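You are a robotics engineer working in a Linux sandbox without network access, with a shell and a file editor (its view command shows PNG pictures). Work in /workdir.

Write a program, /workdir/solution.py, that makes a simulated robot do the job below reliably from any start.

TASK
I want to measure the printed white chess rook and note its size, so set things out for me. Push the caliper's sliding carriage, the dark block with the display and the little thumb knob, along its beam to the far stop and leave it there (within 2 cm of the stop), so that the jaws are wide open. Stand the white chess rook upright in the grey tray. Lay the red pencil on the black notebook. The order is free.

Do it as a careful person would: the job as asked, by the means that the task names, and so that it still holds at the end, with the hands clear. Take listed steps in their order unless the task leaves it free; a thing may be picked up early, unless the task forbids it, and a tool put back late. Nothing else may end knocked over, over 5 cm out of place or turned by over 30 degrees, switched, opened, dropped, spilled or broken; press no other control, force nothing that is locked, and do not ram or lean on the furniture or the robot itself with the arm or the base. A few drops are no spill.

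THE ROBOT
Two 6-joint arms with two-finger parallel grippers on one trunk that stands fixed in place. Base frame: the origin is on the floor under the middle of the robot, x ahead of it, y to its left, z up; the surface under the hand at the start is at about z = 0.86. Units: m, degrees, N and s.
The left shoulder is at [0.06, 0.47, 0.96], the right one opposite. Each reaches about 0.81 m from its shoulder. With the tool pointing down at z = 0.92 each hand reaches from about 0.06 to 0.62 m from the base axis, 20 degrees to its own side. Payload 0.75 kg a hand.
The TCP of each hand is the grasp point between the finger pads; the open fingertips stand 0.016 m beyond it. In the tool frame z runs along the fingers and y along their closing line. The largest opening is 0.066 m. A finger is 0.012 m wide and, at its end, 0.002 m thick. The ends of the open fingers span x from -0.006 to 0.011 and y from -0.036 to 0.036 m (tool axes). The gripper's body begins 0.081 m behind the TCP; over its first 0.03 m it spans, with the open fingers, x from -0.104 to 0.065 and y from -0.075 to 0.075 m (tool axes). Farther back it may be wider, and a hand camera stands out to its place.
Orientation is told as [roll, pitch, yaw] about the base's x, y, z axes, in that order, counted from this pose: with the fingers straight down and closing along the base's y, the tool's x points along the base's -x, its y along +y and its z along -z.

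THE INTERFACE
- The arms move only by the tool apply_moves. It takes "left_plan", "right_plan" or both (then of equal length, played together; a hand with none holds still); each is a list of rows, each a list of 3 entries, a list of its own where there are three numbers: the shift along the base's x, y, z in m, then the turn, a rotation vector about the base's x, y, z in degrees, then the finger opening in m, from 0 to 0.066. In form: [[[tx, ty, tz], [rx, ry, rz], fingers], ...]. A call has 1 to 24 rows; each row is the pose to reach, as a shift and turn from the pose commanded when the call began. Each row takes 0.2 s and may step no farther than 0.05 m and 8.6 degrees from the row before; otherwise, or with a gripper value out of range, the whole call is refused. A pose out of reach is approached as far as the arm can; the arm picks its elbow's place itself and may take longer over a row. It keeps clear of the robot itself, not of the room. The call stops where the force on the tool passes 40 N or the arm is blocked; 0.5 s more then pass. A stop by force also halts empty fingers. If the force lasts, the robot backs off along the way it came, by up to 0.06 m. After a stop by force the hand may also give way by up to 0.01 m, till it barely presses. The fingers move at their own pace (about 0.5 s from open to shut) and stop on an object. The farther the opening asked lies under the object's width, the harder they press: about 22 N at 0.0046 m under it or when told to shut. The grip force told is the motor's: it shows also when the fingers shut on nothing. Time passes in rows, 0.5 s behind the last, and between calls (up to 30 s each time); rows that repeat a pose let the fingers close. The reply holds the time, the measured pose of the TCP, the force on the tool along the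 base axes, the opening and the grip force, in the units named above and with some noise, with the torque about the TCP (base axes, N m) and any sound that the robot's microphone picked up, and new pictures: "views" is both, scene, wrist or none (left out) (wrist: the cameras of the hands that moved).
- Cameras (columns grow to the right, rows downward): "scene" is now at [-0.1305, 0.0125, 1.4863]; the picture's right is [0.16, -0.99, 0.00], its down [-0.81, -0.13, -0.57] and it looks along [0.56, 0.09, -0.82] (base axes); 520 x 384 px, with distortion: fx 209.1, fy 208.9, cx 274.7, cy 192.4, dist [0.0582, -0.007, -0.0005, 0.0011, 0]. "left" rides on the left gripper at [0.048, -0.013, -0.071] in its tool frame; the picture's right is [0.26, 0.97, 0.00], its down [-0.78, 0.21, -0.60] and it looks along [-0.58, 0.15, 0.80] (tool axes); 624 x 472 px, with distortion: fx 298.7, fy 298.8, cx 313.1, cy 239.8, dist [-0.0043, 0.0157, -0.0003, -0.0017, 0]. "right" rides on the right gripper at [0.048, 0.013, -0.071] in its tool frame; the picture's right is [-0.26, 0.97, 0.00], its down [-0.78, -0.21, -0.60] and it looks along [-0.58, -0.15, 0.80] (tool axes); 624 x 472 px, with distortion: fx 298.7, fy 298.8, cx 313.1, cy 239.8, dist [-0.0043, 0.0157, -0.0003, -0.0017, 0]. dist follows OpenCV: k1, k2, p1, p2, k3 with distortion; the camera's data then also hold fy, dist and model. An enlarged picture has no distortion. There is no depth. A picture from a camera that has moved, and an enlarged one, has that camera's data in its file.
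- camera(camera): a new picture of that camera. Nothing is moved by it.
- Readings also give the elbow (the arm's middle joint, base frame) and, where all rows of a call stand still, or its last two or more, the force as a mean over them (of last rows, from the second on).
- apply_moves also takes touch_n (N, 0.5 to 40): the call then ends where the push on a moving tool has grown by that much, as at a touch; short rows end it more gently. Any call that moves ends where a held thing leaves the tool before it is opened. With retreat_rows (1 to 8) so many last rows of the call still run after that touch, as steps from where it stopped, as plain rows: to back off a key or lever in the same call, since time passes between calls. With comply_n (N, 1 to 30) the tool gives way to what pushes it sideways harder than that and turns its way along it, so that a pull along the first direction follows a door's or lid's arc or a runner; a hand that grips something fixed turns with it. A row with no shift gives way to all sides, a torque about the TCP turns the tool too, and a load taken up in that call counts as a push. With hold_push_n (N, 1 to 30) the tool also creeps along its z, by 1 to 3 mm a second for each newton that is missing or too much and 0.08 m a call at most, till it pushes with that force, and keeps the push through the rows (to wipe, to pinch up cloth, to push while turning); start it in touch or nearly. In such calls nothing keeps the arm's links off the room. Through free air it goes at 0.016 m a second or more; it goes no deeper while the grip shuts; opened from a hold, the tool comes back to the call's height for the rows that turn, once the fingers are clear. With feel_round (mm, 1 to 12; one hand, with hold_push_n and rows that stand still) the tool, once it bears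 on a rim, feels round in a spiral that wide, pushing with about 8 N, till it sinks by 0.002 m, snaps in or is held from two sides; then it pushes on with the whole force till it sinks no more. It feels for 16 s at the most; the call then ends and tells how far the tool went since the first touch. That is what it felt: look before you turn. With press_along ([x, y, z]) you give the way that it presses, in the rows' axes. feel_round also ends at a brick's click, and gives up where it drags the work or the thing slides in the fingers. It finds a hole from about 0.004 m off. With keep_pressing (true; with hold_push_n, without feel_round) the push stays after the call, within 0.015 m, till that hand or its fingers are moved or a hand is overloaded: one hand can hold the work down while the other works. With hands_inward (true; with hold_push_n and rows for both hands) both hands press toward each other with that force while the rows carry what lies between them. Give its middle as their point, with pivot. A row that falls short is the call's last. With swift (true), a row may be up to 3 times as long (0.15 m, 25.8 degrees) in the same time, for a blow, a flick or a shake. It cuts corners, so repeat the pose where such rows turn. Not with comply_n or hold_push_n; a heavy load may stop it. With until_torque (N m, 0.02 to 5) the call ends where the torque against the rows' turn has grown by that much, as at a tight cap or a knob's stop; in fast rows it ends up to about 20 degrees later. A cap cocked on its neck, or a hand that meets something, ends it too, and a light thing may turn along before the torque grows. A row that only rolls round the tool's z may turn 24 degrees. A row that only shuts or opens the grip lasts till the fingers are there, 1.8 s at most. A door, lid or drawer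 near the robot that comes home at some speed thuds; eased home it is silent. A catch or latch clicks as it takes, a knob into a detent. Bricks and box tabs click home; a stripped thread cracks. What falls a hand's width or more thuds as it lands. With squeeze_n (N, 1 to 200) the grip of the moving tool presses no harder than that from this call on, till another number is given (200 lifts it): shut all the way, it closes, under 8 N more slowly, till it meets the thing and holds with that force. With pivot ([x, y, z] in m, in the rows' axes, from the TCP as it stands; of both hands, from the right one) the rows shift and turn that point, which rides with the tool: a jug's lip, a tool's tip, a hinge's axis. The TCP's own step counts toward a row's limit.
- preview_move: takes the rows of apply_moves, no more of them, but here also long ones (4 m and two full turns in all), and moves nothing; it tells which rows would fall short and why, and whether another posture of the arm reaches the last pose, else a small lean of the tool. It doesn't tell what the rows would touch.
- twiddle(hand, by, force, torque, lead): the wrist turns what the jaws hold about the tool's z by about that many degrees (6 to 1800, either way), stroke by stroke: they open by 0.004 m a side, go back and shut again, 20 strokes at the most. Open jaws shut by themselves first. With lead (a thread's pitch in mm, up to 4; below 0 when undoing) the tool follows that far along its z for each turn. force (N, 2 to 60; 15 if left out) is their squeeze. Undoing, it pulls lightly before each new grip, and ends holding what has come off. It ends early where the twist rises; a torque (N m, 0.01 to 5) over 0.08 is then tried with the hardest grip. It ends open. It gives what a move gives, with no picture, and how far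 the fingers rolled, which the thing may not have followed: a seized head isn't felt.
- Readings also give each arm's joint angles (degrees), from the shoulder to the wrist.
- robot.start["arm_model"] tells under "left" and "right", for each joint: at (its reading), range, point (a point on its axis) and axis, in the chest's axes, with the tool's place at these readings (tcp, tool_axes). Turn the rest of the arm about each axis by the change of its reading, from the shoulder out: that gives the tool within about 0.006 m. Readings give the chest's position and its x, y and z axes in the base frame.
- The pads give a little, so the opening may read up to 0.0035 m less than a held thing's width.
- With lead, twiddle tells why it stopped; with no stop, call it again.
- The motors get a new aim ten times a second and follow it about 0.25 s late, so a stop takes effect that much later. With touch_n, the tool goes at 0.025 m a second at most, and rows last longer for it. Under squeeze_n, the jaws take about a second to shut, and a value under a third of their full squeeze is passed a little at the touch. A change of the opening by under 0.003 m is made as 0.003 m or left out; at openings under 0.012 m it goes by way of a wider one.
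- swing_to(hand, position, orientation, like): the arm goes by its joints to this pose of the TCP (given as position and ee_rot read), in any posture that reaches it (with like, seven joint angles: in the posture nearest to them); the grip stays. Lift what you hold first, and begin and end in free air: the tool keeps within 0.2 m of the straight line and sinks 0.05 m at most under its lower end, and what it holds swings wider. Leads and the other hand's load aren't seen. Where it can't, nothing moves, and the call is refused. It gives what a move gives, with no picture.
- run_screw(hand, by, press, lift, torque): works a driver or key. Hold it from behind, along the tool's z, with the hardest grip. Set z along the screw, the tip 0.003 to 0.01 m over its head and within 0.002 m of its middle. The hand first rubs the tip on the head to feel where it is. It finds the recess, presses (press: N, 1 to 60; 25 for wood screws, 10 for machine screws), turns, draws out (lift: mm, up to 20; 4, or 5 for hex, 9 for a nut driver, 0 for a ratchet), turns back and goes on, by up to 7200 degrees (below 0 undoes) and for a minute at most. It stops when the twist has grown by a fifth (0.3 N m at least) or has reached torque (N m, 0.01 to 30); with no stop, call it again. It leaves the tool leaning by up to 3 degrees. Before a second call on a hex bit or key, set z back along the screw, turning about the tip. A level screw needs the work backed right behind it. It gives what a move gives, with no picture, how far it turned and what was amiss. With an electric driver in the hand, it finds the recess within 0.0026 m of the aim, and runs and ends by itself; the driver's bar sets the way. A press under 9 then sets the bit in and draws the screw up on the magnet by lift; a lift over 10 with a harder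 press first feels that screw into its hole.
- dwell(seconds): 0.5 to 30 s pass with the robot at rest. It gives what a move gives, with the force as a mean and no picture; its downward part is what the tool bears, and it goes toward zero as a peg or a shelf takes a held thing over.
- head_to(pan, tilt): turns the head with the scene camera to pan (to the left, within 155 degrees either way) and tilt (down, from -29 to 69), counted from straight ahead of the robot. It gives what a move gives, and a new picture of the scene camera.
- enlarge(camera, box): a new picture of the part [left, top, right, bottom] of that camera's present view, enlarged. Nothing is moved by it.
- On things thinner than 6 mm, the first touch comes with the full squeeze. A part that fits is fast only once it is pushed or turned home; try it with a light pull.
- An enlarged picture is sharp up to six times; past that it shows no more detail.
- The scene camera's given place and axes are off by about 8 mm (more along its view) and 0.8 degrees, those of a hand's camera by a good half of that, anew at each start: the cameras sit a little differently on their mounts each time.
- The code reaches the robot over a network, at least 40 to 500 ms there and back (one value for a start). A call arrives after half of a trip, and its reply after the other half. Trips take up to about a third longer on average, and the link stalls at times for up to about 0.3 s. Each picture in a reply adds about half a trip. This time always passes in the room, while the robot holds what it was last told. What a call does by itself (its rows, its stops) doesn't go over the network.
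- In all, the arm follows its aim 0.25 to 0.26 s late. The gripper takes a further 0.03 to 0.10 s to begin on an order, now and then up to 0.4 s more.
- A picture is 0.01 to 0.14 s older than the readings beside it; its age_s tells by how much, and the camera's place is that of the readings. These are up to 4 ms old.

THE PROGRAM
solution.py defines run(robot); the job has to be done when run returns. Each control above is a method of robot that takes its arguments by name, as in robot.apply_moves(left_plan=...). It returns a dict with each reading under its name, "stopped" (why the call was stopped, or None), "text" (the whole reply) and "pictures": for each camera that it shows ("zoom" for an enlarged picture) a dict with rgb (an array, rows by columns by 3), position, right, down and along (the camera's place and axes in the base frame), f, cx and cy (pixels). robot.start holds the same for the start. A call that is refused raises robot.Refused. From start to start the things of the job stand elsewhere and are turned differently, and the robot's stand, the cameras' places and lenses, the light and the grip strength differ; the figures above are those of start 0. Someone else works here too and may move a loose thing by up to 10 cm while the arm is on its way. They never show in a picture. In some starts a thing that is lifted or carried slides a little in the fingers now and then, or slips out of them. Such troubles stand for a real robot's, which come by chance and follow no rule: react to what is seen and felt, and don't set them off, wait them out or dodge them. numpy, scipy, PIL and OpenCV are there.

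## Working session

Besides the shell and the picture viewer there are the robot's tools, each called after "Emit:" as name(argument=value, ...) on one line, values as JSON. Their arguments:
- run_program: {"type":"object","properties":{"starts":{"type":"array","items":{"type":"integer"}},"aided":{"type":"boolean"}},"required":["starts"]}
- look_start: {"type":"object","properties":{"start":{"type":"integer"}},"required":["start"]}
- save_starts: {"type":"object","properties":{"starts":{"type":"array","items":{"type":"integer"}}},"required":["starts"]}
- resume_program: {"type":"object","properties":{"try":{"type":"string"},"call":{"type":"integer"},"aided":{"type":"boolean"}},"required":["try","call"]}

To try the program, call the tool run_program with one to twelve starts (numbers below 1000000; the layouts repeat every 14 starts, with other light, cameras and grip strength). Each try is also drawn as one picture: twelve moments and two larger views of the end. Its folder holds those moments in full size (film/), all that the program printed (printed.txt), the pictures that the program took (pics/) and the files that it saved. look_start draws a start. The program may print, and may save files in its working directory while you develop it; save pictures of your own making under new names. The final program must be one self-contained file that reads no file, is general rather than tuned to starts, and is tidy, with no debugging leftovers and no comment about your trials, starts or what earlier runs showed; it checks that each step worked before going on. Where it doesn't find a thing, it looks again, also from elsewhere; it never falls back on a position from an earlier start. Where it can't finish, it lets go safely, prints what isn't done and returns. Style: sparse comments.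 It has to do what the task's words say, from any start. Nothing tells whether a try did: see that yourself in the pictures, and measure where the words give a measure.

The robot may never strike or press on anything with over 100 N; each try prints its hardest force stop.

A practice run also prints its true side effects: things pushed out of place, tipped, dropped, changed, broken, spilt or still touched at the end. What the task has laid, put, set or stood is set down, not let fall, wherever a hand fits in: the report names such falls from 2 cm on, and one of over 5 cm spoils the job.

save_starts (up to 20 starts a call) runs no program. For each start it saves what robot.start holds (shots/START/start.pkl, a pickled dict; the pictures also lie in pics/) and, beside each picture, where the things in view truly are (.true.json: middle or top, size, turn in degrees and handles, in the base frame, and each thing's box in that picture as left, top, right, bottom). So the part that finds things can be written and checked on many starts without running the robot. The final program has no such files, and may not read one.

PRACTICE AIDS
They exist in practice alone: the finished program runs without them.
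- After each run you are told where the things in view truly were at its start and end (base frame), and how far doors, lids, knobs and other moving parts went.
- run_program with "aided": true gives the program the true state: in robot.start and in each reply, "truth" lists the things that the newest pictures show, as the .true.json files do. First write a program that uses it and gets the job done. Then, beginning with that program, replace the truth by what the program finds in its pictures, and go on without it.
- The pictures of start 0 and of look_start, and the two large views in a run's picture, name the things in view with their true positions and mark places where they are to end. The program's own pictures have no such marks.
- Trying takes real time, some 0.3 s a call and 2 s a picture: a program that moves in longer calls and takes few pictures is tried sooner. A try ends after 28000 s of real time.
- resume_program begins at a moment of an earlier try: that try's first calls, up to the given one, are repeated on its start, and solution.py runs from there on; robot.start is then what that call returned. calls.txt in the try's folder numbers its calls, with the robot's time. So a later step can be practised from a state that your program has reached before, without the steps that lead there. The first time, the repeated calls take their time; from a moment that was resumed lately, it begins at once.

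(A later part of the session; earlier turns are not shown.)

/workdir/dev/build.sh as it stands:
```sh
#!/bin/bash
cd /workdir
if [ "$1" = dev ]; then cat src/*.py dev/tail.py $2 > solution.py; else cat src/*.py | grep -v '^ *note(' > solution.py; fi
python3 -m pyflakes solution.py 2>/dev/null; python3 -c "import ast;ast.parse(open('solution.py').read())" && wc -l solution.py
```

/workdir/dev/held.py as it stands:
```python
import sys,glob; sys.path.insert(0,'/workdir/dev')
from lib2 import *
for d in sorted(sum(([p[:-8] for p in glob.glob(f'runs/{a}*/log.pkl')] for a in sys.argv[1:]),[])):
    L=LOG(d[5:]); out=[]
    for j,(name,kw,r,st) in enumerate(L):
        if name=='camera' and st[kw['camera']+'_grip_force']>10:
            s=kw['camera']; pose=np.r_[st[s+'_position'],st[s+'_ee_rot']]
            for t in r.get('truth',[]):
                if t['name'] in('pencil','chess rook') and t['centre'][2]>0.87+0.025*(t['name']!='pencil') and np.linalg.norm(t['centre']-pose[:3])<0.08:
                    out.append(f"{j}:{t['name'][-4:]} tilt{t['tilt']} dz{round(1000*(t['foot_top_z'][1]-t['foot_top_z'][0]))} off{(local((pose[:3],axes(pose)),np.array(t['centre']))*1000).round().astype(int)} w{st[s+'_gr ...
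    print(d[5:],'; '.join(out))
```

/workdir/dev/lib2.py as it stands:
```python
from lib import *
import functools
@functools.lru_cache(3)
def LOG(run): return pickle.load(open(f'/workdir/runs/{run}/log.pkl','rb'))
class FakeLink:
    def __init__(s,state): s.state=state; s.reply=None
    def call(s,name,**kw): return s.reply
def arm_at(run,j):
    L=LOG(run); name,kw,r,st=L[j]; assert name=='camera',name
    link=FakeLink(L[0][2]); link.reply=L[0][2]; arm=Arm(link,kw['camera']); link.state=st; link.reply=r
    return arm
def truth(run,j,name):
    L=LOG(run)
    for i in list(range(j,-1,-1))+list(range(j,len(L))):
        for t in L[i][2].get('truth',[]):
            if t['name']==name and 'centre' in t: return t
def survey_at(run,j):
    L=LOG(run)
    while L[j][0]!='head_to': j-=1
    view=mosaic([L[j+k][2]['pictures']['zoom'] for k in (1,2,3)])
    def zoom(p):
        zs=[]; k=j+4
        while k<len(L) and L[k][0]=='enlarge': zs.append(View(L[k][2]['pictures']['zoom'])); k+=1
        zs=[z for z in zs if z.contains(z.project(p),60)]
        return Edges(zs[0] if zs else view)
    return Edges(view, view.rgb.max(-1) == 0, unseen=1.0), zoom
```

```bash
cd /workdir && cat src/p_job.py dev/tail.py
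```

```text
# ---------------------------------------------------------------- the job

class Job:
    TRIES = 8
    OUTLOOKS = [("left", 0.56, 0.15), ("right", 0.48, -0.1), ("left", 0.42, 0.38), ("right", 0.36, 0.05)]

    def __init__(self, robot):
        self.link = Link(robot)
        self.arms = {side: Arm(self.link, side) for side in SHOULDER}
        self.push, self.tried, self.dropped = 8, [], set()
        self.gazes = itertools.cycle([(6, 45), (11, 49), (2, 42)])

    def run(self):
        steps = {"the caliper's carriage is not at its far stop": (self.caliper_open, self.open_caliper),
                 "the rook does not stand in the tray": (self.rook_in_tray, self.move_rook),
                 "the pencil does not lie on the notebook": (self.pencil_on_notebook, self.move_pencil)}
        tries = dict.fromkeys(steps, 0)
        while True:
            self.withdraw()
            bench = self.survey()
            undone = [name for name, (done, _) in steps.items() if not done(bench)]
            name = min(undone, key=tries.get, default=None)
            if name is None or tries[name] == self.TRIES:
                break
            tries[name] += 1
            try:
                steps[name][1](bench)
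            except Trouble as trouble:
                print(f"Looking again: {trouble}.")
        print("Not done: " + "; ".join(undone) + "." if undone else "All done.")

    def withdraw(self):
        for arm in self.arms.values():
            for _ in range(3):
                try:
                    arm.park()
                    break
                except Trouble as trouble:
                    print(f"While withdrawing, {trouble}.")

    # ------------------------------------------------------------ looking

    def enlarge(self, camera, view, points):
        pixels = view.project(points)
        low = np.clip(pixels.min(0), 0, view.size - 30)
        box = np.r_[low, np.clip(pixels.max(0), low + 29, view.size)]
        return self.link.call("enlarge", camera=camera, box=[int(v) for v in box])["pictures"]["zoom"]

    def zoom(self, camera, view, point):
        reach = np.linalg.norm(point - view.origin) * np.array([0.17, 0.125, 0]) @ view.axes.T
        close = View(self.enlarge(camera, view, [point - reach, point + reach]))
        close.origin = view.origin
        return Edges(close, unseen=0.4)

    def survey(self):
        """Finds all things with the head's camera, and what that misses with the hands' from above."""
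        pan, tilt = next(self.gazes)
        scene = View(self.link.call("head_to", pan=pan, tilt=tilt)["pictures"]["scene"])
        cuts = np.linspace(Survey.LOW[1], Survey.HIGH[1], 4)
        view = mosaic([self.enlarge("scene", scene, list(itertools.product((Survey.LOW[0], Survey.HIGH[0]), span, [TABLE])))
                       for span in zip(cuts - 0.01, cuts[1:] + 0.01)])
        bench = Survey(Edges(view, view.rgb.max(-1) == 0, unseen=1.0), partial(self.zoom, "scene", scene))
        for side, x, y in self.OUTLOOKS:
            if bench.complete:
                break
            arm = self.arms[side]
            try:
                arm.move(lookout(side, np.array([x, y, TABLE]), 0.36, PARK[side]))
                edges = arm.look(unseen=0.6)
                bench.search(edges, partial(self.zoom, side, edges.view))
            except Trouble as trouble:
                print(f"While looking round, {trouble}.")
            self.withdraw()
        return bench

    @staticmethod
    def caliper_open(bench):
        return bench.caliper is not None and bench.slid > Caliper.travel - 0.01

    def rook_in_tray(self, bench):
        if "rook" in self.dropped or not (bench.rook and bench.tray and stands(bench.rook)):
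            return False
        return (np.abs(local(bench.tray, bench.rook[0])[:2]) < TRAY.half - 0.012).all()

    def pencil_on_notebook(self, bench):
        if "pencil" in self.dropped or not (bench.pencil and bench.notebook):
            return False
        ends = world(bench.pencil, np.array([[-1, 0, 0], [1, 0, 0]]) * PENCIL.half[0])
        return (np.abs(local(bench.notebook, ends)[:, :2]) < NOTEBOOK.half + 0.01).all()

    @staticmethod
    def need(**things):
        for name, place in things.items():
            if place is None:
                raise Trouble(f"the {name} is not in sight")

    @staticmethod
    def seek(arm, name, point, distance, like, find):
        """Finds a thing with the hand's camera, from other sides if need be."""
        for more, turn in ((0.0, 0), (0.04, 45), (0.02, -45)):
            pose = lookout(arm.side, point, distance + more, like + [0, 0, 0, 0, abs(turn) / 3, turn])
            arm.move(shifted(arm.pose, max(0, TABLE + 0.12 - arm.pose[2]) * UP), pose)
            score, *found = find(0.07 + more)
            if score > 0.58:
                return found[0] if len(found) == 1 else found
        raise Trouble(f"the hand's camera doesn't find the {name}")

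    @staticmethod
    def confirm(name, fit, least=0.55):
        if fit[0] < least:
            raise Trouble(f"the {name} is no longer where it was")
        return fit[1]

    # ------------------------------------------------------------ the caliper

    def open_caliper(self, bench):
        self.need(caliper=bench.caliper)
        side, pitch = plan_caliper(Room(bench, self.tried), bench.caliper)
        arm, place, slid = self.arms[side], bench.caliper, bench.slid

        def fit(radius, slides):
            edges = arm.look()
            guesses = varied(place, edges.view.origin, np.linspace(-0.3, 0.3, 5) * radius, (-5, 0, 5))
            score, found, caliper = find_caliper(edges, guesses, slides, radius, arm.LEEWAY, 3.0)
            note("caliper", round(score, 2), round(caliper.slid, 4), ((found[0] - place[0]) * 1000).round())
            return score, (found, caliper.slid)

        place, slid = self.seek(arm, "caliper", world(place, [-0.04, 0, 0]), 0.22, carriage_pose(place, 0, pitch),
                                lambda radius: fit(radius, [slid]))
        if abs(wrap(yaw_of(place) - yaw_of(bench.caliper))) > 9:
            raise Trouble("the caliper has been turned")
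        beam = yaw_of(bench.caliper) - yaw_of(place)  # the scene camera tells directions better than the wrist
        stroke_length = 0.0
        for _ in range(6):
            arm.opening = WIDE
            arm.settle(shifted(carriage_pose(place, 0, pitch), 0.04 * UP), 0.005, 0.12)
            before = slid
            place, slid = self.confirm("caliper", fit(0.04, np.linspace(slid, slid + stroke_length, 1 + int(stroke_length / 0.008))))
            if slid > Caliper.travel - 0.006:
                return
            slides = stroke_length > 0 and slid - before > 0.6 * min(stroke_length, Caliper.travel - before)
            if stroke_length and not slides:
                self.push = min(self.push + 8, 30)
            stroke_length = min(Caliper.travel - slid + 0.006, 0.2 if slides else 0.025)
            self.slide(arm, carriage_pose(place, slid, pitch), stroke_length * heading(yaw_of(place) + beam))

    def slide(self, arm, start, shift):
        """Pushes the carriage along with the fingertips on its top, which also keeps the caliper in place."""
        arm.opening = 0.008
        arm.move(shifted(start, 0.025 * UP), speed=0.12)
        arm.settle(shifted(start, 0.008 * UP), 0.003)
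        arm.touch_down(start[2], 0.011)
        end = arm.pose[:3] + shift
        arm.press(self.push)
        for _ in range(4):
            rest = (end - arm.pose[:3]) * [1, 1, 0]
            if rest @ unit(shift) < 0.002:
                break
            rest *= min(1, 0.09 / np.linalg.norm(rest))
            arm.press(self.push, rest, int(np.linalg.norm(rest) / 0.004) + 1)
        arm.rise(0.03)

    # ------------------------------------------------------------ the rook

    def move_rook(self, bench):
        self.need(rook=bench.rook)
        room, floor = Room(bench, self.tried, but_rook=True), np.array([0, 0, TRAY.floor])
        if not stands(bench.rook):
            return self.right_rook(room, bench.rook)
        self.need(tray=bench.tray)
        side, take, put = plan_rook(room, bench.rook[0] + ROOK.head, bench.tray[0] + floor + ROOK.head)
        lift = np.clip(room.tallest(bench.rook[0], backed(put, 0.065)[:3], 0.025), TRAY.height, 0.065) + 0.018
        arm = self.arms[side]
        note("plan", side, take[4:].round(), put[5].round(), round(lift, 3))
        tray = self.seek(arm, "tray", bench.tray[0], 0.24, put,
                         lambda radius: arm.spot(TRAY, bench.tray, radius, range(-8, 9, 4)))
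        rook = self.reach_rook(arm, ROOK, bench.rook, lambda place: rook_grip(world(place, ROOK.head), *take[4:]), ROOK_OPENING)
        held = ROOK, relative(arm.frame, rook)

        def approach():
            self.tried.append((side, put))
            before = backed(rook_grip(world(tray, floor) + ROOK.head, *put[4:]), 0.065)
            before[2] = max(before[2], put[2] + 0.044)
            arm.move(np.r_[before[:2], max(before[2], arm.pose[2]), before[3:]], speed=0.12)
            arm.settle(before, 0.005, 0.06)
            seen = self.confirm("tray", arm.spot(TRAY, tray, 0.035, held=held), 0.45)
            return rook_grip(world(seen, floor) + ROOK.head, *put[4:]), 0.042

        self.carry(arm, "rook", 2 * ROOK.profile[-1, 1], ROOK_OPENING, lift, approach)

    def right_rook(self, room, rook):
        """Stands the fallen rook on a free spot, or first lays it so that a hand can."""
        lift = np.clip(room.tallest(rook[0], rook[0], 0.15), 0.02, 0.05) + 0.04
        side, grip, end = plan_righting(room, rook, lift)
        arm, yaw = self.arms[side], bearing(rook[1][:, 2])
        note("plan", side, grip, side_grip(rook, *grip).round(2), end.round(2))

        def take(place):
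            seen = bearing(place[1][:, 2])
            return side_grip((place[0], lying(place[0], yaw + np.clip(wrap(seen - yaw), -12, 12))[1]), *grip)

        self.reach_rook(arm, PLAIN_ROOK, rook, take, SIDE_OPENING)
        self.carry(arm, "rook", 2 * ROOK.profile[-1, 1], SIDE_OPENING, lift, lambda: (end, max(0.03, arm.pose[2] - end[2])))

    def reach_rook(self, arm, shape, rook, grip, opening):
        """Brings the open fingers round the rook's head, looking on the way; gives its place."""
        again = any(np.linalg.norm(old[:3] - grip(rook)[:3]) < 0.02 for _, old in self.tried)
        self.tried.append((arm.side, grip(rook)))
        turns = range(0, 72, 9) if shape is ROOK else range(-16, 17, 8)
        seen = self.seek(arm, "rook", world(rook, [0, 0, 0.03]), 0.18, grip(rook), partial(arm.spot, shape, rook, turns=turns))
        if np.linalg.norm((seen[0] - rook[0])[:2]) > 0.05 and not again:
            raise Trouble("the rook has moved")
        pose = grip(seen)
        arm.move(shifted(backed(pose, 0.07), max(0.015, TABLE + 0.1 - backed(pose, 0.07)[2]) * UP), speed=0.12)
        for distance, tolerance, radius in ((0.045, 0.004, 0.03), (0.0, 0.003, 0.015)):
            arm.settle(backed(grip(seen), distance), tolerance, 0.06, 4)
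            seen = self.confirm("rook", arm.spot(shape, seen, radius, range(-12, 13, 6)), 0.5)
            arm.opening = opening
        arm.settle(grip(seen))
        return seen

    def carry(self, arm, name, width, opening, lift, approach):
        """Grips and lifts the thing and sets it down where `approach` says, or else back where it was."""
        home, wide = arm.pose, arm.opening
        arm.fingers(0.0)
        note("grip", arm.read("grip_width"), arm.read("grip_force"))
        if not arm.holds(width):
            arm.fingers(wide)
            raise Trouble(f"the fingers missed the {name}")
        for goal in (approach, approach, lambda: (home, lift)):
            try:
                arm.rise(max(0, home[2] + lift - arm.pose[2]))
                self.set_down(arm, *goal(), opening)
                return self.dropped.discard(name)
            except Trouble as trouble:
                if not arm.holds(width):
                    self.dropped.add(name)
                    raise Trouble(f"the {name} has left the fingers") from None
                print(f"With the {name} in hand, {trouble}.")

    @staticmethod
    def set_down(arm, pose, height, opening):
        arm.move(shifted(pose, height * UP), speed=0.1)
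        arm.settle(shifted(pose, 0.75 * height * UP), 0.004, 0.06)
        arm.settle(shifted(pose, 0.01 * UP), 0.004, 0.06, tries=3)
        if arm.pose[2] > pose[2] + 0.018:
            raise Trouble("something is in the way under it")
        arm.touch_down(pose[2], 0.018)
        note("release", arm.read("grip_width"))
        arm.ease()
        arm.fingers(opening)

    # ------------------------------------------------------------ the pencil

    def move_pencil(self, bench):
        self.need(pencil=bench.pencil, notebook=bench.notebook)
        room, pencil, cover = Room(bench, self.tried), bench.pencil, np.array([0, 0, NOTEBOOK.height])

        def top(notebook):
            return world(notebook, cover), notebook[1]

        side, lean, flip, turn = plan_pencil(room, pencil, top(bench.notebook))
        lift = np.clip(room.tallest(pencil[0], bench.notebook[0], 0.095), 0.02, 0.06) + 0.028
        arm = self.arms[side]
        note("plan", side, lean, flip, turn, round(lift, 3))

        def fit(radius, ends=True):
            edges = arm.look()
            score, found = find_pencil(edges, Grid(pencil[0] - radius - 0.1, pencil[0] + radius + 0.1, 0.0015), pencil[0][2])
            found = upright(found[0], yaw_of(pencil) + wrap(yaw_of(found) - yaw_of(pencil), 180), found[0][2])
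            abreast = world(found, local(found, pencil[0]) * [1, 0, 0]), found[1]
            note("pencil", round(score, 2), ((found[0] - pencil[0]) * 1000).round())
            return score, (centre_pencil(edges, found) or found) if ends else abreast

        def grip(height=0.0):
            return shifted(pencil_grip(pencil, *lean, flip), height * UP)

        def follow(seen):
            if np.linalg.norm(seen[0] - pencil[0]) > 0.035 or abs(wrap(yaw_of(seen) - yaw_of(pencil))) > 12:
                raise Trouble("the pencil has moved")
            return seen

        self.tried.append((side, grip()))
        notebook = self.seek(arm, "notebook", bench.notebook[0], 0.33, pencil_grip(bench.notebook, *lean, turn),
                             lambda radius: arm.spot(NOTEBOOK, bench.notebook, radius, range(-8, 9, 4)))
        notebook = arm.levelled(notebook)
        pencil = self.seek(arm, "pencil", pencil[0], 0.24, grip(), fit)
        end = world(pencil, np.sign(pencil[1][:, 0] @ axes(grip())[:, 0]) * PENCIL.paint[0] * np.array([1, 0, 0]))
        arm.move(facing(grip()[3:], end, 0.155, (-0.25, 0, 1)))
        pencil = follow(self.confirm("pencil", fit(0.02)))
        arm.opening = PENCIL_OPENING
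        arm.move(grip(0.06), speed=0.1)
        arm.settle(grip(0.025), 0.004)
        pencil = follow(self.confirm("pencil", fit(0.02, ends=False)))
        arm.settle(grip(0.014))
        arm.touch_down(grip()[2], 0.018)
        held = PENCIL, relative(arm.frame, (pencil[0] + (arm.pose[2] - grip()[2]) * UP, pencil[1]))

        def approach():
            height = lift - NOTEBOOK.height
            arm.move(shifted(pencil_grip(top(notebook), *lean, turn), height * UP), speed=0.14)
            seen = self.confirm("notebook", arm.spot(NOTEBOOK, notebook, 0.02, held=held), 0.4)
            return pencil_grip(top(((notebook[0] + seen[0]) / 2, seen[1])), *lean, turn), height

        self.carry(arm, "pencil", 0.0075, 0.02, lift, approach)


def run(robot):
    Job(robot).run()


import pickle as _pickle
_LOG, _NOTES = [], []
def note(*a): _NOTES.append(f"[{len(_LOG)}] " + " ".join(str(x) for x in a))
_call = Link.call
def _logged(self, name, **kw):
    r = _call(self, name, **kw)
    _LOG.append((name, kw, r, self.state if r is not self.state else None))
    return r
Link.call = _logged
_print = print
def print(*a):
    _print(*a); note("PRINT", *a)
def run(robot):
    _LOG.append(("start", {}, robot.start, None))
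    try:
        Job(robot).run()
    finally:
        open("notes.txt", "w").write("\n".join(_NOTES) + "\n")
        _pickle.dump(_LOG, open("log.pkl", "wb"))
```

View /workdir/v/a.png

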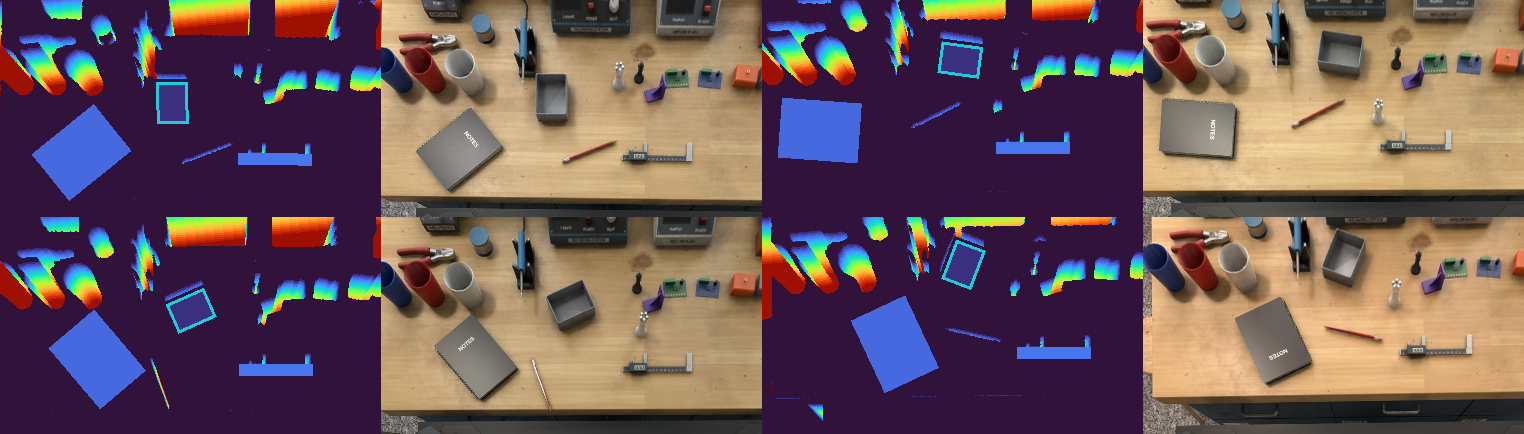

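```bash
cd /workdir && dev/build.sh dev && cat dev/end.py && ls runs
```

```text
1380 solution.py
import sys,glob,re; sys.path.insert(0,'/workdir/dev')
from lib2 import *
# final placement errors from the last truth of aided runs
for d in sorted(sum(([p[:-8] for p in glob.glob(f'runs/{a}*/log.pkl')] for a in sys.argv[1:]),[]),key=lambda d:int(d.split('start')[1])):
    run=d[5:]; L=LOG(run); j=len(L)-1; T={n:truth(run,j,n) for n in('chess rook','parts tray','pencil','notebook')}
    def rel(a,b): return (local(upright(T[b]['centre'],T[b]['yaw']),np.array(T[a]['centre']))[:2]*1000).round().astype(int)
    N=[re.sub(r'\s+',' ',l.strip()) for l in open(d+'/notes.txt')]
    def low(pat): 
        v=[float(m.group(1)) for l in N for m in [re.search(pat+r' ([0-9.]+)',l)] if m]; return min(v) if v else None
    print(run[4:],len(L),'rook',rel('chess rook','parts tray'),T['chess rook']['tilt'],'pen',rel('pencil','notebook'),[low(p) for p in('spot Rook','spot Tray','spot Notebook','] pencil','] caliper')],[l.replace('PRINT ','').replace('Looking again: ','') for l in N if 'PRINT' in l and 'All done' not in l])
002_start0
003_start0
004_start0
005_start0
006_start2
006_start8
007_start14
007_start15
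007_start17
007_start18
007_start19
007_start20
007_start21
007_start23
007_start24
007_start25
007_start26
007_start27
008_start0
009_start1
009_start13
009_start2
009_start6
009_start8
010_start13
010_start2
010_start3
010_start4
010_start5
010_start8
011_start2
011_start28
011_start29
011_start31
011_start32
011_start33
011_start34
011_start35
011_start37
011_start38
011_start39
011_start40
012_start3
012_start5
012_start6
013_start2
```

Emit:
run_program(starts=[16,30,41,42,43,45,46,50], aided=true)

```text
start 16: the program ran to its end; ended at 251 s after 131 calls; force stops 0; side effects: none; picture: runs/014_start16/film.png
truly, at the start (base frame, m): caliper slider middle [0.373, -0.259, 0.868], slid to 0.0 (shut 0.0, open 0.12); chess rook middle [0.519, -0.071, 0.884], turned -147.0 degrees; parts tray top [0.636, 0.074, 0.864], turned 158.0 degrees; pencil middle [0.429, 0.05, 0.864], turned 76.0 degrees; notebook middle [0.408, 0.282, 0.866], turned 114.0 degrees; caliper middle [0.39, -0.195, 0.862], turned 90.0 degrees; corner bracket middle [0.565, -0.18, 0.88], turned 106.0 degrees; chess pawn middle [0.615, -0.135, 0.882], turned -55.0 degrees; tinned lamp board middle [0.615, -0.25, 0.866], turned -86.0 degrees; bearing drawer middle [0.444, -0.105, 0.715], slid to 0.0 (shut 0.0, open 0.336); parts tray middle [0.636, 0.074, 0.874], turned 158.0 degrees; pasted sensor board middle [0.615, -0.35, 0.866], turned -96.0 degrees
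truly, at the end (base frame, m): caliper slider middle [0.377, -0.134, 0.868], slid to 0.12 (shut 0.0, open 0.12); chess rook middle [0.633, 0.066, 0.888], turned -132.0 degrees; parts tray top [0.636, 0.074, 0.864], turned 158.0 degrees; pencil middle [0.389, 0.27, 0.877], turned 178.0 degrees; notebook middle [0.408, 0.28, 0.866], turned 115.0 degrees; mug middle [0.4, -0.682, 0.907], turned 90.0 degrees
truly, parts that move: caliper slider slides from 0 (shut) to 120 (open) mm: 0 at the start, 0 to 120 on the way, 120 at the end; bearing drawer slides from 0 (shut) to 336 (open) mm: 0 at the start, 0 to 0 on the way, 0 at the end; reflow plate power switch turns from 0 (shut) to 44 (open) degrees: -0 at the start, -0 to -0 on the way, -0 at the end; pulley drawer slides from 0 (shut) to 336 (open) mm: 0 at the start, 0 to 0 on the way, 0 at the end; nozzle drawer slides from 0 (shut) to 336 (open) mm: 0 at the start, 0 to 0 on the way, 0 at the end; soldering station heat dial turns from 0 (shut) to 120 (open) degrees: 0 at the start, 0 to 0 on the way, 0 at the end; soldering station power switch turns from 0 (shut) to 44 (open) degrees: -0 at the start, -0 to -0 on the way, -0 at the end; hand tool drawer slides from 0 (shut) to 336 (open) mm: 0 at the start, 0 to 0 on the way, 0 at the end
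All done.

start 30: the program ran to its end; ended at 270 s after 131 calls; force stops 0; side effects: none; picture: runs/014_start30/film.png
truly, at the start (base frame, m): caliper slider middle [0.373, -0.259, 0.868], slid to 0.0 (shut 0.0, open 0.12); chess rook middle [0.519, -0.071, 0.884], turned -147.0 degrees; parts tray top [0.636, 0.074, 0.864], turned 158.0 degrees; pencil middle [0.429, 0.05, 0.864], turned 76.0 degrees; notebook middle [0.408, 0.282, 0.866], turned 114.0 degrees; caliper middle [0.39, -0.195, 0.862], turned 90.0 degrees; corner bracket middle [0.565, -0.18, 0.88], turned 106.0 degrees; chess pawn middle [0.615, -0.135, 0.882], turned -55.0 degrees; tinned lamp board middle [0.615, -0.25, 0.866], turned -86.0 degrees; bearing drawer middle [0.444, -0.105, 0.715], slid to 0.0 (shut 0.0, open 0.336); pasted sensor board middle [0.615, -0.35, 0.866], turned -96.0 degrees; parts tray middle [0.636, 0.074, 0.874], turned 158.0 degrees
truly, at the end (base frame, m): caliper slider middle [0.376, -0.135, 0.868], slid to 0.12 (shut 0.0, open 0.12); chess rook middle [0.635, 0.069, 0.888], turned -132.0 degrees; parts tray top [0.636, 0.074, 0.864], turned 158.0 degrees; pencil middle [0.391, 0.277, 0.877], turned 179.0 degrees; notebook middle [0.408, 0.279, 0.866], turned 114.0 degrees; mug middle [0.4, -0.682, 0.907], turned 90.0 degrees
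truly, parts that move: caliper slider slides from 0 (shut) to 120 (open) mm: 0 at the start, 0 to 120 on the way, 120 at the end; bearing drawer slides from 0 (shut) to 336 (open) mm: 0 at the start, 0 to 0 on the way, 0 at the end; reflow plate power switch turns from 0 (shut) to 44 (open) degrees: -0 at the start, -0 to -0 on the way, -0 at the end; pulley drawer slides from 0 (shut) to 336 (open) mm: 0 at the start, 0 to 0 on the way, 0 at the end; nozzle drawer slides from 0 (shut) to 336 (open) mm: 0 at the start, 0 to 0 on the way, 0 at the end; soldering station heat dial turns from 0 (shut) to 120 (open) degrees: 0 at the start, 0 to 0 on the way, 0 at the end; soldering station power switch turns from 0 (shut) to 44 (open) degrees: -0 at the start, -0 to -0 on the way, -0 at the end; hand tool drawer slides from 0 (shut) to 336 (open) mm: 0 at the start, 0 to 0 on the way, 0 at the end
All done.

start 41: the program ran to its end; ended at 235 s after 119 calls; force stops 0; side effects: none; picture: runs/014_start41/film.png
truly, at the start (base frame, m): caliper slider middle [0.323, -0.209, 0.868], slid to 0.0 (shut 0.0, open 0.12); chess rook middle [0.534, -0.009, 0.884], turned 136.0 degrees; parts tray top [0.629, 0.144, 0.864], turned 88.0 degrees; pencil middle [0.263, 0.072, 0.864], turned 85.0 degrees; notebook middle [0.377, 0.368, 0.866], turned -86.0 degrees; caliper middle [0.34, -0.145, 0.862], turned 90.0 degrees; corner bracket middle [0.515, -0.13, 0.88], turned 106.0 degrees; chess pawn middle [0.565, -0.085, 0.882], turned -55.0 degrees; soldering iron middle [0.591, 0.25, 0.899], turned -90.0 degrees; bearing drawer middle [0.394, -0.055, 0.715], slid to 0.0 (shut 0.0, open 0.336); parts tray middle [0.629, 0.144, 0.874], turned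 88.0 degrees; soldering iron rest middle [0.625, 0.25, 0.883], turned -90.0 degrees; tinned lamp board middle [0.565, -0.2, 0.866], turned -86.0 degrees; kit cup middle [0.545, 0.42, 0.888], turned 90.0 degrees; pasted sensor board middle [0.565, -0.3, 0.866], turned -96.0 degrees; soldering station power switch middle [0.717, 0.057, 0.913], turned to -0.0 degrees (shut 0.0, open 44.0)
truly, at the end (base frame, m): caliper slider middle [0.325, -0.084, 0.868], slid to 0.12 (shut 0.0, open 0.12); chess rook middle [0.628, 0.142, 0.888], turned -168.0 degrees; parts tray top [0.629, 0.144, 0.864], turned 88.0 degrees; pencil middle [0.381, 0.362, 0.877], turned 159.0 degrees; notebook middle [0.377, 0.368, 0.866], turned -86.0 degrees; mug middle [0.35, -0.632, 0.907], turned 90.0 degrees; screw cup middle [0.545, 0.63, 0.89], turned 90.0 degrees; nut cup middle [0.545, 0.53, 0.89], turned 90.0 degrees
truly, parts that move: caliper slider slides from 0 (shut) to 120 (open) mm: 0 at the start, 0 to 120 on the way, 120 at the end; bearing drawer slides from 0 (shut) to 336 (open) mm: 0 at the start, 0 to 0 on the way, 0 at the end; soldering station power switch turns from 0 (shut) to 44 (open) degrees: -0 at the start, -0 to -0 on the way, -0 at the end; reflow plate power switch turns from 0 (shut) to 44 (open) degrees: -0 at the start, -0 to -0 on the way, -0 at the end; pulley drawer slides from 0 (shut) to 336 (open) mm: 0 at the start, 0 to 0 on the way, 0 at the end; soldering station heat dial turns from 0 (shut) to 120 (open) degrees: 0 at the start, 0 to 0 on the way, 0 at the end; hand tool drawer slides from 0 (shut) to 336 (open) mm: 0 at the start, 0 to 0 on the way, 0 at the end
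All done.

start 42: the program ran to its end; ended at 279 s after 144 calls; force stops 0; side effects: none; picture: runs/014_start42/film.png
truly, at the start (base frame, m): caliper slider middle [0.323, -0.159, 0.868], slid to 0.0 (shut 0.0, open 0.12); chess rook middle [0.501, 0.023, 0.884], turned 158.0 degrees; parts tray top [0.553, 0.16, 0.864], turned 76.0 degrees; pencil middle [0.265, 0.093, 0.864], turned -138.0 degrees; notebook middle [0.377, 0.451, 0.866], turned 22.0 degrees; caliper middle [0.34, -0.095, 0.862], turned 90.0 degrees; corner bracket middle [0.515, -0.08, 0.88], turned 106.0 degrees; chess pawn middle [0.565, -0.035, 0.882], turned -55.0 degrees; bearing drawer middle [0.394, -0.005, 0.715], slid to 0.0 (shut 0.0, open 0.336); tinned lamp board middle [0.565, -0.15, 0.866], turned -86.0 degrees; parts tray middle [0.553, 0.16, 0.874], turned 76.0 degrees; pasted sensor board middle [0.565, -0.25, 0.866], turned -96.0 degrees; soldering iron middle [0.591, 0.3, 0.899], turned -90.0 degrees; kit cup middle [0.545, 0.47, 0.888], turned 90.0 degrees; soldering iron rest middle [0.625, 0.3, 0.883], turned -90.0 degrees
truly, at the end (base frame, m): caliper slider middle [0.325, -0.035, 0.868], slid to 0.12 (shut 0.0, open 0.12); chess rook middle [0.554, 0.165, 0.888], turned 151.0 degrees; parts tray top [0.553, 0.16, 0.864], turned 76.0 degrees; pencil middle [0.381, 0.458, 0.877], turned -43.0 degrees; notebook middle [0.38, 0.454, 0.866], turned 21.0 degrees; mug middle [0.35, -0.582, 0.907], turned 90.0 degrees; nut cup middle [0.545, 0.58, 0.89], turned 90.0 degrees; screw cup middle [0.545, 0.68, 0.89], turned 90.0 degrees
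truly, parts that move: caliper slider slides from 0 (shut) to 120 (open) mm: 0 at the start, 0 to 120 on the way, 120 at the end; bearing drawer slides from 0 (shut) to 336 (open) mm: 0 at the start, 0 to 0 on the way, 0 at the end; reflow plate power switch turns from 0 (shut) to 44 (open) degrees: -0 at the start, -0 to -0 on the way, -0 at the end; pulley drawer slides from 0 (shut) to 336 (open) mm: 0 at the start, 0 to 0 on the way, 0 at the end; soldering station heat dial turns from 0 (shut) to 120 (open) degrees: 0 at the start, 0 to 0 on the way, 0 at the end; soldering station power switch turns from 0 (shut) to 44 (open) degrees: -0 at the start, -0 to -0 on the way, -0 at the end; hand tool drawer slides from 0 (shut) to 336 (open) mm: 0 at the start, 0 to 0 on the way, 0 at the end; fume extractor fan turns from 0 (shut) to 360 (open) degrees: 0 at the start, 0 to 0 on the way, 0 at the end
Looking again: the pencil is no longer where it was.
All done.

start 43: the program ran to its end; ended at 229 s after 119 calls; force stops 0; side effects: none; picture: runs/014_start43/film.png
truly, at the start (base frame, m): caliper slider middle [0.323, -0.209, 0.868], slid to 0.0 (shut 0.0, open 0.12); chess rook middle [0.545, -0.023, 0.884], turned 47.0 degrees; parts tray top [0.49, 0.173, 0.864], turned 1.0 degrees; pencil middle [0.34, 0.063, 0.864], turned -68.0 degrees; notebook middle [0.341, 0.45, 0.866], turned -140.0 degrees; caliper middle [0.34, -0.145, 0.862], turned 90.0 degrees; parts tray middle [0.49, 0.173, 0.874], turned 1.0 degrees; kit cup middle [0.545, 0.42, 0.888], turned 90.0 degrees; soldering iron middle [0.591, 0.25, 0.899], turned -90.0 degrees; soldering iron rest middle [0.625, 0.25, 0.883], turned -90.0 degrees; corner bracket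 middle [0.515, -0.13, 0.88], turned 106.0 degrees; chess pawn middle [0.565, -0.085, 0.882], turned -55.0 degrees; nut cup middle [0.545, 0.53, 0.89], turned 90.0 degrees; bearing drawer middle [0.394, -0.055, 0.715], slid to 0.0 (shut 0.0, open 0.336); solder reel middle [0.695, 0.38, 0.874], turned 90.0 degrees; hand tool drawer middle [0.394, 0.435, 0.715], slid to 0.0 (shut 0.0, open 0.336)
truly, at the end (base frame, m): caliper slider middle [0.326, -0.084, 0.868], slid to 0.12 (shut 0.0, open 0.12); chess rook middle [0.486, 0.174, 0.888], turned 147.0 degrees; parts tray top [0.49, 0.173, 0.864], turned 0.0 degrees; pencil middle [0.34, 0.451, 0.877], turned -25.0 degrees; notebook middle [0.341, 0.45, 0.866], turned -140.0 degrees; mug middle [0.35, -0.632, 0.907], turned 90.0 degrees; screw cup middle [0.545, 0.63, 0.89], turned 90.0 degrees; nut cup middle [0.545, 0.53, 0.89], turned 90.0 degrees
truly, parts that move: caliper slider slides from 0 (shut) to 120 (open) mm: 0 at the start, 0 to 120 on the way, 120 at the end; bearing drawer slides from 0 (shut) to 336 (open) mm: 0 at the start, 0 to 0 on the way, 0 at the end; hand tool drawer slides from 0 (shut) to 336 (open) mm: 0 at the start, 0 to 0 on the way, 0 at the end; reflow plate power switch turns from 0 (shut) to 44 (open) degrees: -0 at the start, -0 to -0 on the way, -0 at the end; pulley drawer slides from 0 (shut) to 336 (open) mm: 0 at the start, 0 to 0 on the way, 0 at the end; soldering station heat dial turns from 0 (shut) to 120 (open) degrees: 0 at the start, 0 to 0 on the way, 0 at the end; soldering station power switch turns from 0 (shut) to 44 (open) degrees: -0 at the start, -0 to -0 on the way, -0 at the end
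All done.

start 45: the program ran to its end; ended at 252 s after 121 calls; force stops 0; side effects: none; picture: runs/014_start45/film.png
truly, at the start (base frame, m): caliper slider middle [0.323, -0.209, 0.868], slid to 0.0 (shut 0.0, open 0.12); chess rook middle [0.441, 0.013, 0.884], turned -116.0 degrees; parts tray top [0.502, 0.135, 0.864], turned 109.0 degrees; pencil middle [0.248, 0.061, 0.864], turned -105.0 degrees; notebook middle [0.358, 0.422, 0.866], turned -4.0 degrees; caliper middle [0.34, -0.145, 0.862], turned 90.0 degrees; parts tray middle [0.502, 0.135, 0.874], turned 109.0 degrees; corner bracket middle [0.515, -0.13, 0.88], turned 106.0 degrees; chess pawn middle [0.565, -0.085, 0.882], turned -55.0 degrees; bearing drawer middle [0.394, -0.055, 0.715], slid to 0.0 (shut 0.0, open 0.336); tinned lamp board middle [0.565, -0.2, 0.866], turned -86.0 degrees; soldering iron middle [0.591, 0.25, 0.899], turned -90.0 degrees; soldering iron rest middle [0.625, 0.25, 0.883], turned -90.0 degrees; kit cup middle [0.545, 0.42, 0.888], turned 90.0 degrees; pasted sensor board middle [0.565, -0.3, 0.866], turned -96.0 degrees
truly, at the end (base frame, m): caliper slider middle [0.325, -0.084, 0.868], slid to 0.12 (shut 0.0, open 0.12); chess rook middle [0.507, 0.132, 0.888], turned -123.0 degrees; parts tray top [0.502, 0.135, 0.864], turned 109.0 degrees; pencil middle [0.36, 0.427, 0.877], turned -70.0 degrees; notebook middle [0.358, 0.422, 0.866], turned -4.0 degrees; mug middle [0.35, -0.632, 0.907], turned 90.0 degrees; screw cup middle [0.545, 0.63, 0.89], turned 90.0 degrees; nut cup middle [0.545, 0.53, 0.89], turned 90.0 degrees
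truly, parts that move: caliper slider slides from 0 (shut) to 120 (open) mm: 0 at the start, 0 to 120 on the way, 120 at the end; bearing drawer slides from 0 (shut) to 336 (open) mm: 0 at the start, 0 to 0 on the way, 0 at the end; reflow plate power switch turns from 0 (shut) to 44 (open) degrees: -0 at the start, -0 to -0 on the way, -0 at the end; pulley drawer slides from 0 (shut) to 336 (open) mm: 0 at the start, 0 to 0 on the way, 0 at the end; soldering station heat dial turns from 0 (shut) to 120 (open) degrees: 0 at the start, 0 to 0 on the way, 0 at the end; soldering station power switch turns from 0 (shut) to 44 (open) degrees: -0 at the start, -0 to -0 on the way, -0 at the end; hand tool drawer slides from 0 (shut) to 336 (open) mm: 0 at the start, 0 to 0 on the way, 0 at the end
All done.

start 46: the program ran to its end; ended at 243 s after 121 calls; force stops 0; side effects: none; picture: runs/014_start46/film.png
truly, at the start (base frame, m): caliper slider middle [0.323, -0.209, 0.868], slid to 0.0 (shut 0.0, open 0.12); chess rook middle [0.457, -0.068, 0.884], turned 163.0 degrees; parts tray top [0.434, 0.061, 0.864], turned -106.0 degrees; pencil middle [0.439, 0.184, 0.864], turned 170.0 degrees; notebook middle [0.384, 0.457, 0.866], turned 4.0 degrees; caliper middle [0.34, -0.145, 0.862], turned 90.0 degrees; parts tray middle [0.434, 0.061, 0.874], turned -106.0 degrees; corner bracket middle [0.515, -0.13, 0.88], turned 106.0 degrees; chess pawn middle [0.565, -0.085, 0.882], turned -55.0 degrees; soldering iron middle [0.591, 0.25, 0.899], turned -90.0 degrees; bearing drawer middle [0.394, -0.055, 0.715], slid to 0.0 (shut 0.0, open 0.336); soldering iron rest middle [0.625, 0.25, 0.883], turned -90.0 degrees; tinned lamp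 board middle [0.565, -0.2, 0.866], turned -86.0 degrees; kit cup middle [0.545, 0.42, 0.888], turned 90.0 degrees; pasted sensor board middle [0.565, -0.3, 0.866], turned -96.0 degrees; hand tool drawer middle [0.394, 0.435, 0.715], slid to 0.0 (shut 0.0, open 0.336)
truly, at the end (base frame, m): caliper slider middle [0.325, -0.085, 0.868], slid to 0.12 (shut 0.0, open 0.12); chess rook middle [0.438, 0.061, 0.888], turned 172.0 degrees; parts tray top [0.434, 0.061, 0.864], turned -106.0 degrees; pencil middle [0.389, 0.456, 0.877], turned 119.0 degrees; notebook middle [0.384, 0.457, 0.866], turned 4.0 degrees; mug middle [0.35, -0.632, 0.907], turned 90.0 degrees; screw cup middle [0.545, 0.63, 0.89], turned 90.0 degrees; nut cup middle [0.545, 0.53, 0.89], turned 90.0 degrees
truly, parts that move: caliper slider slides from 0 (shut) to 120 (open) mm: 0 at the start, 0 to 120 on the way, 120 at the end; bearing drawer slides from 0 (shut) to 336 (open) mm: 0 at the start, 0 to 0 on the way, 0 at the end; hand tool drawer slides from 0 (shut) to 336 (open) mm: 0 at the start, 0 to 0 on the way, 0 at the end; reflow plate power switch turns from 0 (shut) to 44 (open) degrees: -0 at the start, -0 to -0 on the way, -0 at the end; pulley drawer slides from 0 (shut) to 336 (open) mm: 0 at the start, 0 to 0 on the way, 0 at the end; soldering station heat dial turns from 0 (shut) to 120 (open) degrees: 0 at the start, 0 to 0 on the way, 0 at the end; soldering station power switch turns from 0 (shut) to 44 (open) degrees: -0 at the start, -0 to -0 on the way, -0 at the end; fume extractor power switch turns from 0 (shut) to 44 (open) degrees: -0 at the start, -0 to -0 on the way, -0 at the end
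All done.

start 50: the program ran to its end; ended at 253 s after 121 calls; force stops 0; side effects: none; picture: runs/014_start50/film.png
truly, at the start (base frame, m): caliper slider middle [0.323, -0.309, 0.868], slid to 0.0 (shut 0.0, open 0.12); chess rook middle [0.457, -0.238, 0.884], turned 104.0 degrees; parts tray top [0.594, 0.004, 0.864], turned -44.0 degrees; pencil middle [0.439, 0.011, 0.864], turned 113.0 degrees; notebook middle [0.34, 0.382, 0.866], turned -135.0 degrees; caliper middle [0.34, -0.245, 0.862], turned 90.0 degrees; corner bracket middle [0.515, -0.23, 0.88], turned 106.0 degrees; chess pawn middle [0.565, -0.185, 0.882], turned -55.0 degrees; tinned lamp board middle [0.565, -0.3, 0.866], turned -86.0 degrees; pasted sensor board middle [0.565, -0.4, 0.866], turned -96.0 degrees; bearing drawer middle [0.394, -0.155, 0.715], slid to 0.0 (shut 0.0, open 0.336); orange case lid middle [0.565, -0.5, 0.871], turned -96.0 degrees; reflow plate power switch middle [0.712, -0.367, 0.913], turned to -0.0 degrees (shut 0.0, open 44.0); parts tray middle [0.594, 0.004, 0.874], turned -44.0 degrees; soldering iron middle [0.591, 0.15, 0.899], turned -90.0 degrees; soldering station heat dial middle [0.722, -0.106, 0.913], turned to 0.0 degrees (shut 0.0, open 120.0)
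truly, at the end (base frame, m): caliper slider middle [0.325, -0.185, 0.868], slid to 0.12 (shut 0.0, open 0.12); chess rook middle [0.593, 0.003, 0.888], turned 164.0 degrees; parts tray top [0.594, 0.004, 0.864], turned -44.0 degrees; pencil middle [0.346, 0.383, 0.877], turned 161.0 degrees; notebook middle [0.34, 0.382, 0.866], turned -135.0 degrees; mug middle [0.35, -0.732, 0.907], turned 90.0 degrees; screw cup middle [0.545, 0.53, 0.89], turned 90.0 degrees
truly, parts that move: caliper slider slides from 0 (shut) to 120 (open) mm: 0 at the start, 0 to 120 on the way, 120 at the end; bearing drawer slides from 0 (shut) to 336 (open) mm: 0 at the start, 0 to 0 on the way, 0 at the end; reflow plate power switch turns from 0 (shut) to 44 (open) degrees: -0 at the start, -0 to -0 on the way, -0 at the end; soldering station heat dial turns from 0 (shut) to 120 (open) degrees: 0 at the start, 0 to 0 on the way, 0 at the end; pulley drawer slides from 0 (shut) to 336 (open) mm: 0 at the start, 0 to 0 on the way, 0 at the end; soldering station power switch turns from 0 (shut) to 44 (open) degrees: -0 at the start, -0 to -0 on the way, -0 at the end; hand tool drawer slides from 0 (shut) to 336 (open) mm: 0 at the start, 0 to 0 on the way, 0 at the end
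All done.
```

```bash
cd /workdir && cp solution.py dev/sol_014.py && python3 dev/end.py 014 && python3 dev/held.py 014 2>&1 | cut -c1-260 | head -40
```

```text
start16 132 rook [0 9] 0 pen [-1 21] [0.59, 0.65, 0.6, 0.83, 0.76] []
start30 132 rook [-1  5] 0 pen [ 5 16] [0.55, 0.61, 0.59, 0.87, 0.74] []
start41 120 rook [-2  1] 0 pen [6 4] [0.79, 0.66, 0.57, 0.81, 0.74] []
start42 145 rook [5 0] 0 pen [2 3] [0.83, 0.73, 0.59, 0.52, 0.73] ['[102] the pencil is no longer where it was.']
start43 120 rook [-4  1] 0 pen [ 0 -1] [0.77, 0.64, 0.49, 0.7, 0.74] []
start45 122 rook [-4 -4] 0 pen [2 5] [0.75, 0.77, 0.64, 0.88, 0.74] []
start46 122 rook [-1  4] 0 pen [ 5 -1] [0.76, 0.66, 0.66, 0.84, 0.74] []
start50 122 rook [ 0 -1] 0 pen [-5  4] [0.7, 0.65, 0.65, 0.71, 0.72] []
014_start16 76:rook tilt2 dz49 off[  9 -19  18] w0.0232; 111:ncil tilt16 dz36 off[ 0  0 11] w0.0054
014_start30 73:rook tilt0 dz49 off[ 17 -18  21] w0.0239; 111:ncil tilt15 dz36 off[ 0 -1 11] w0.0053
014_start41 68:rook tilt1 dz49 off[16  1 15] w0.0228; 104:ncil tilt2 dz13 off[-2  1 13] w0.006
014_start42 76:rook tilt2 dz49 off[12  6 17] w0.0228; 128:ncil tilt49 dz19 off[ 2 -3 13] w0.0056
014_start43 71:rook tilt4 dz51 off[23  2 11] w0.0216; 105:ncil tilt24 dz20 off[ 7 -2 13] w0.0056
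014_start45 71:rook tilt1 dz49 off[13 -1 15] w0.0214; 105:ncil tilt3 dz14 off[10  2 13] w0.0061
014_start46 68:rook tilt0 dz48 off[15 -2 19] w0.0245; 105:ncil tilt26 dz20 off[-1 -1 13] w0.0056
014_start50 70:rook tilt2 dz49 off[17  4 15] w0.023; 105:ncil tilt3 dz16 off[-6 -2 14] w0.0061
```

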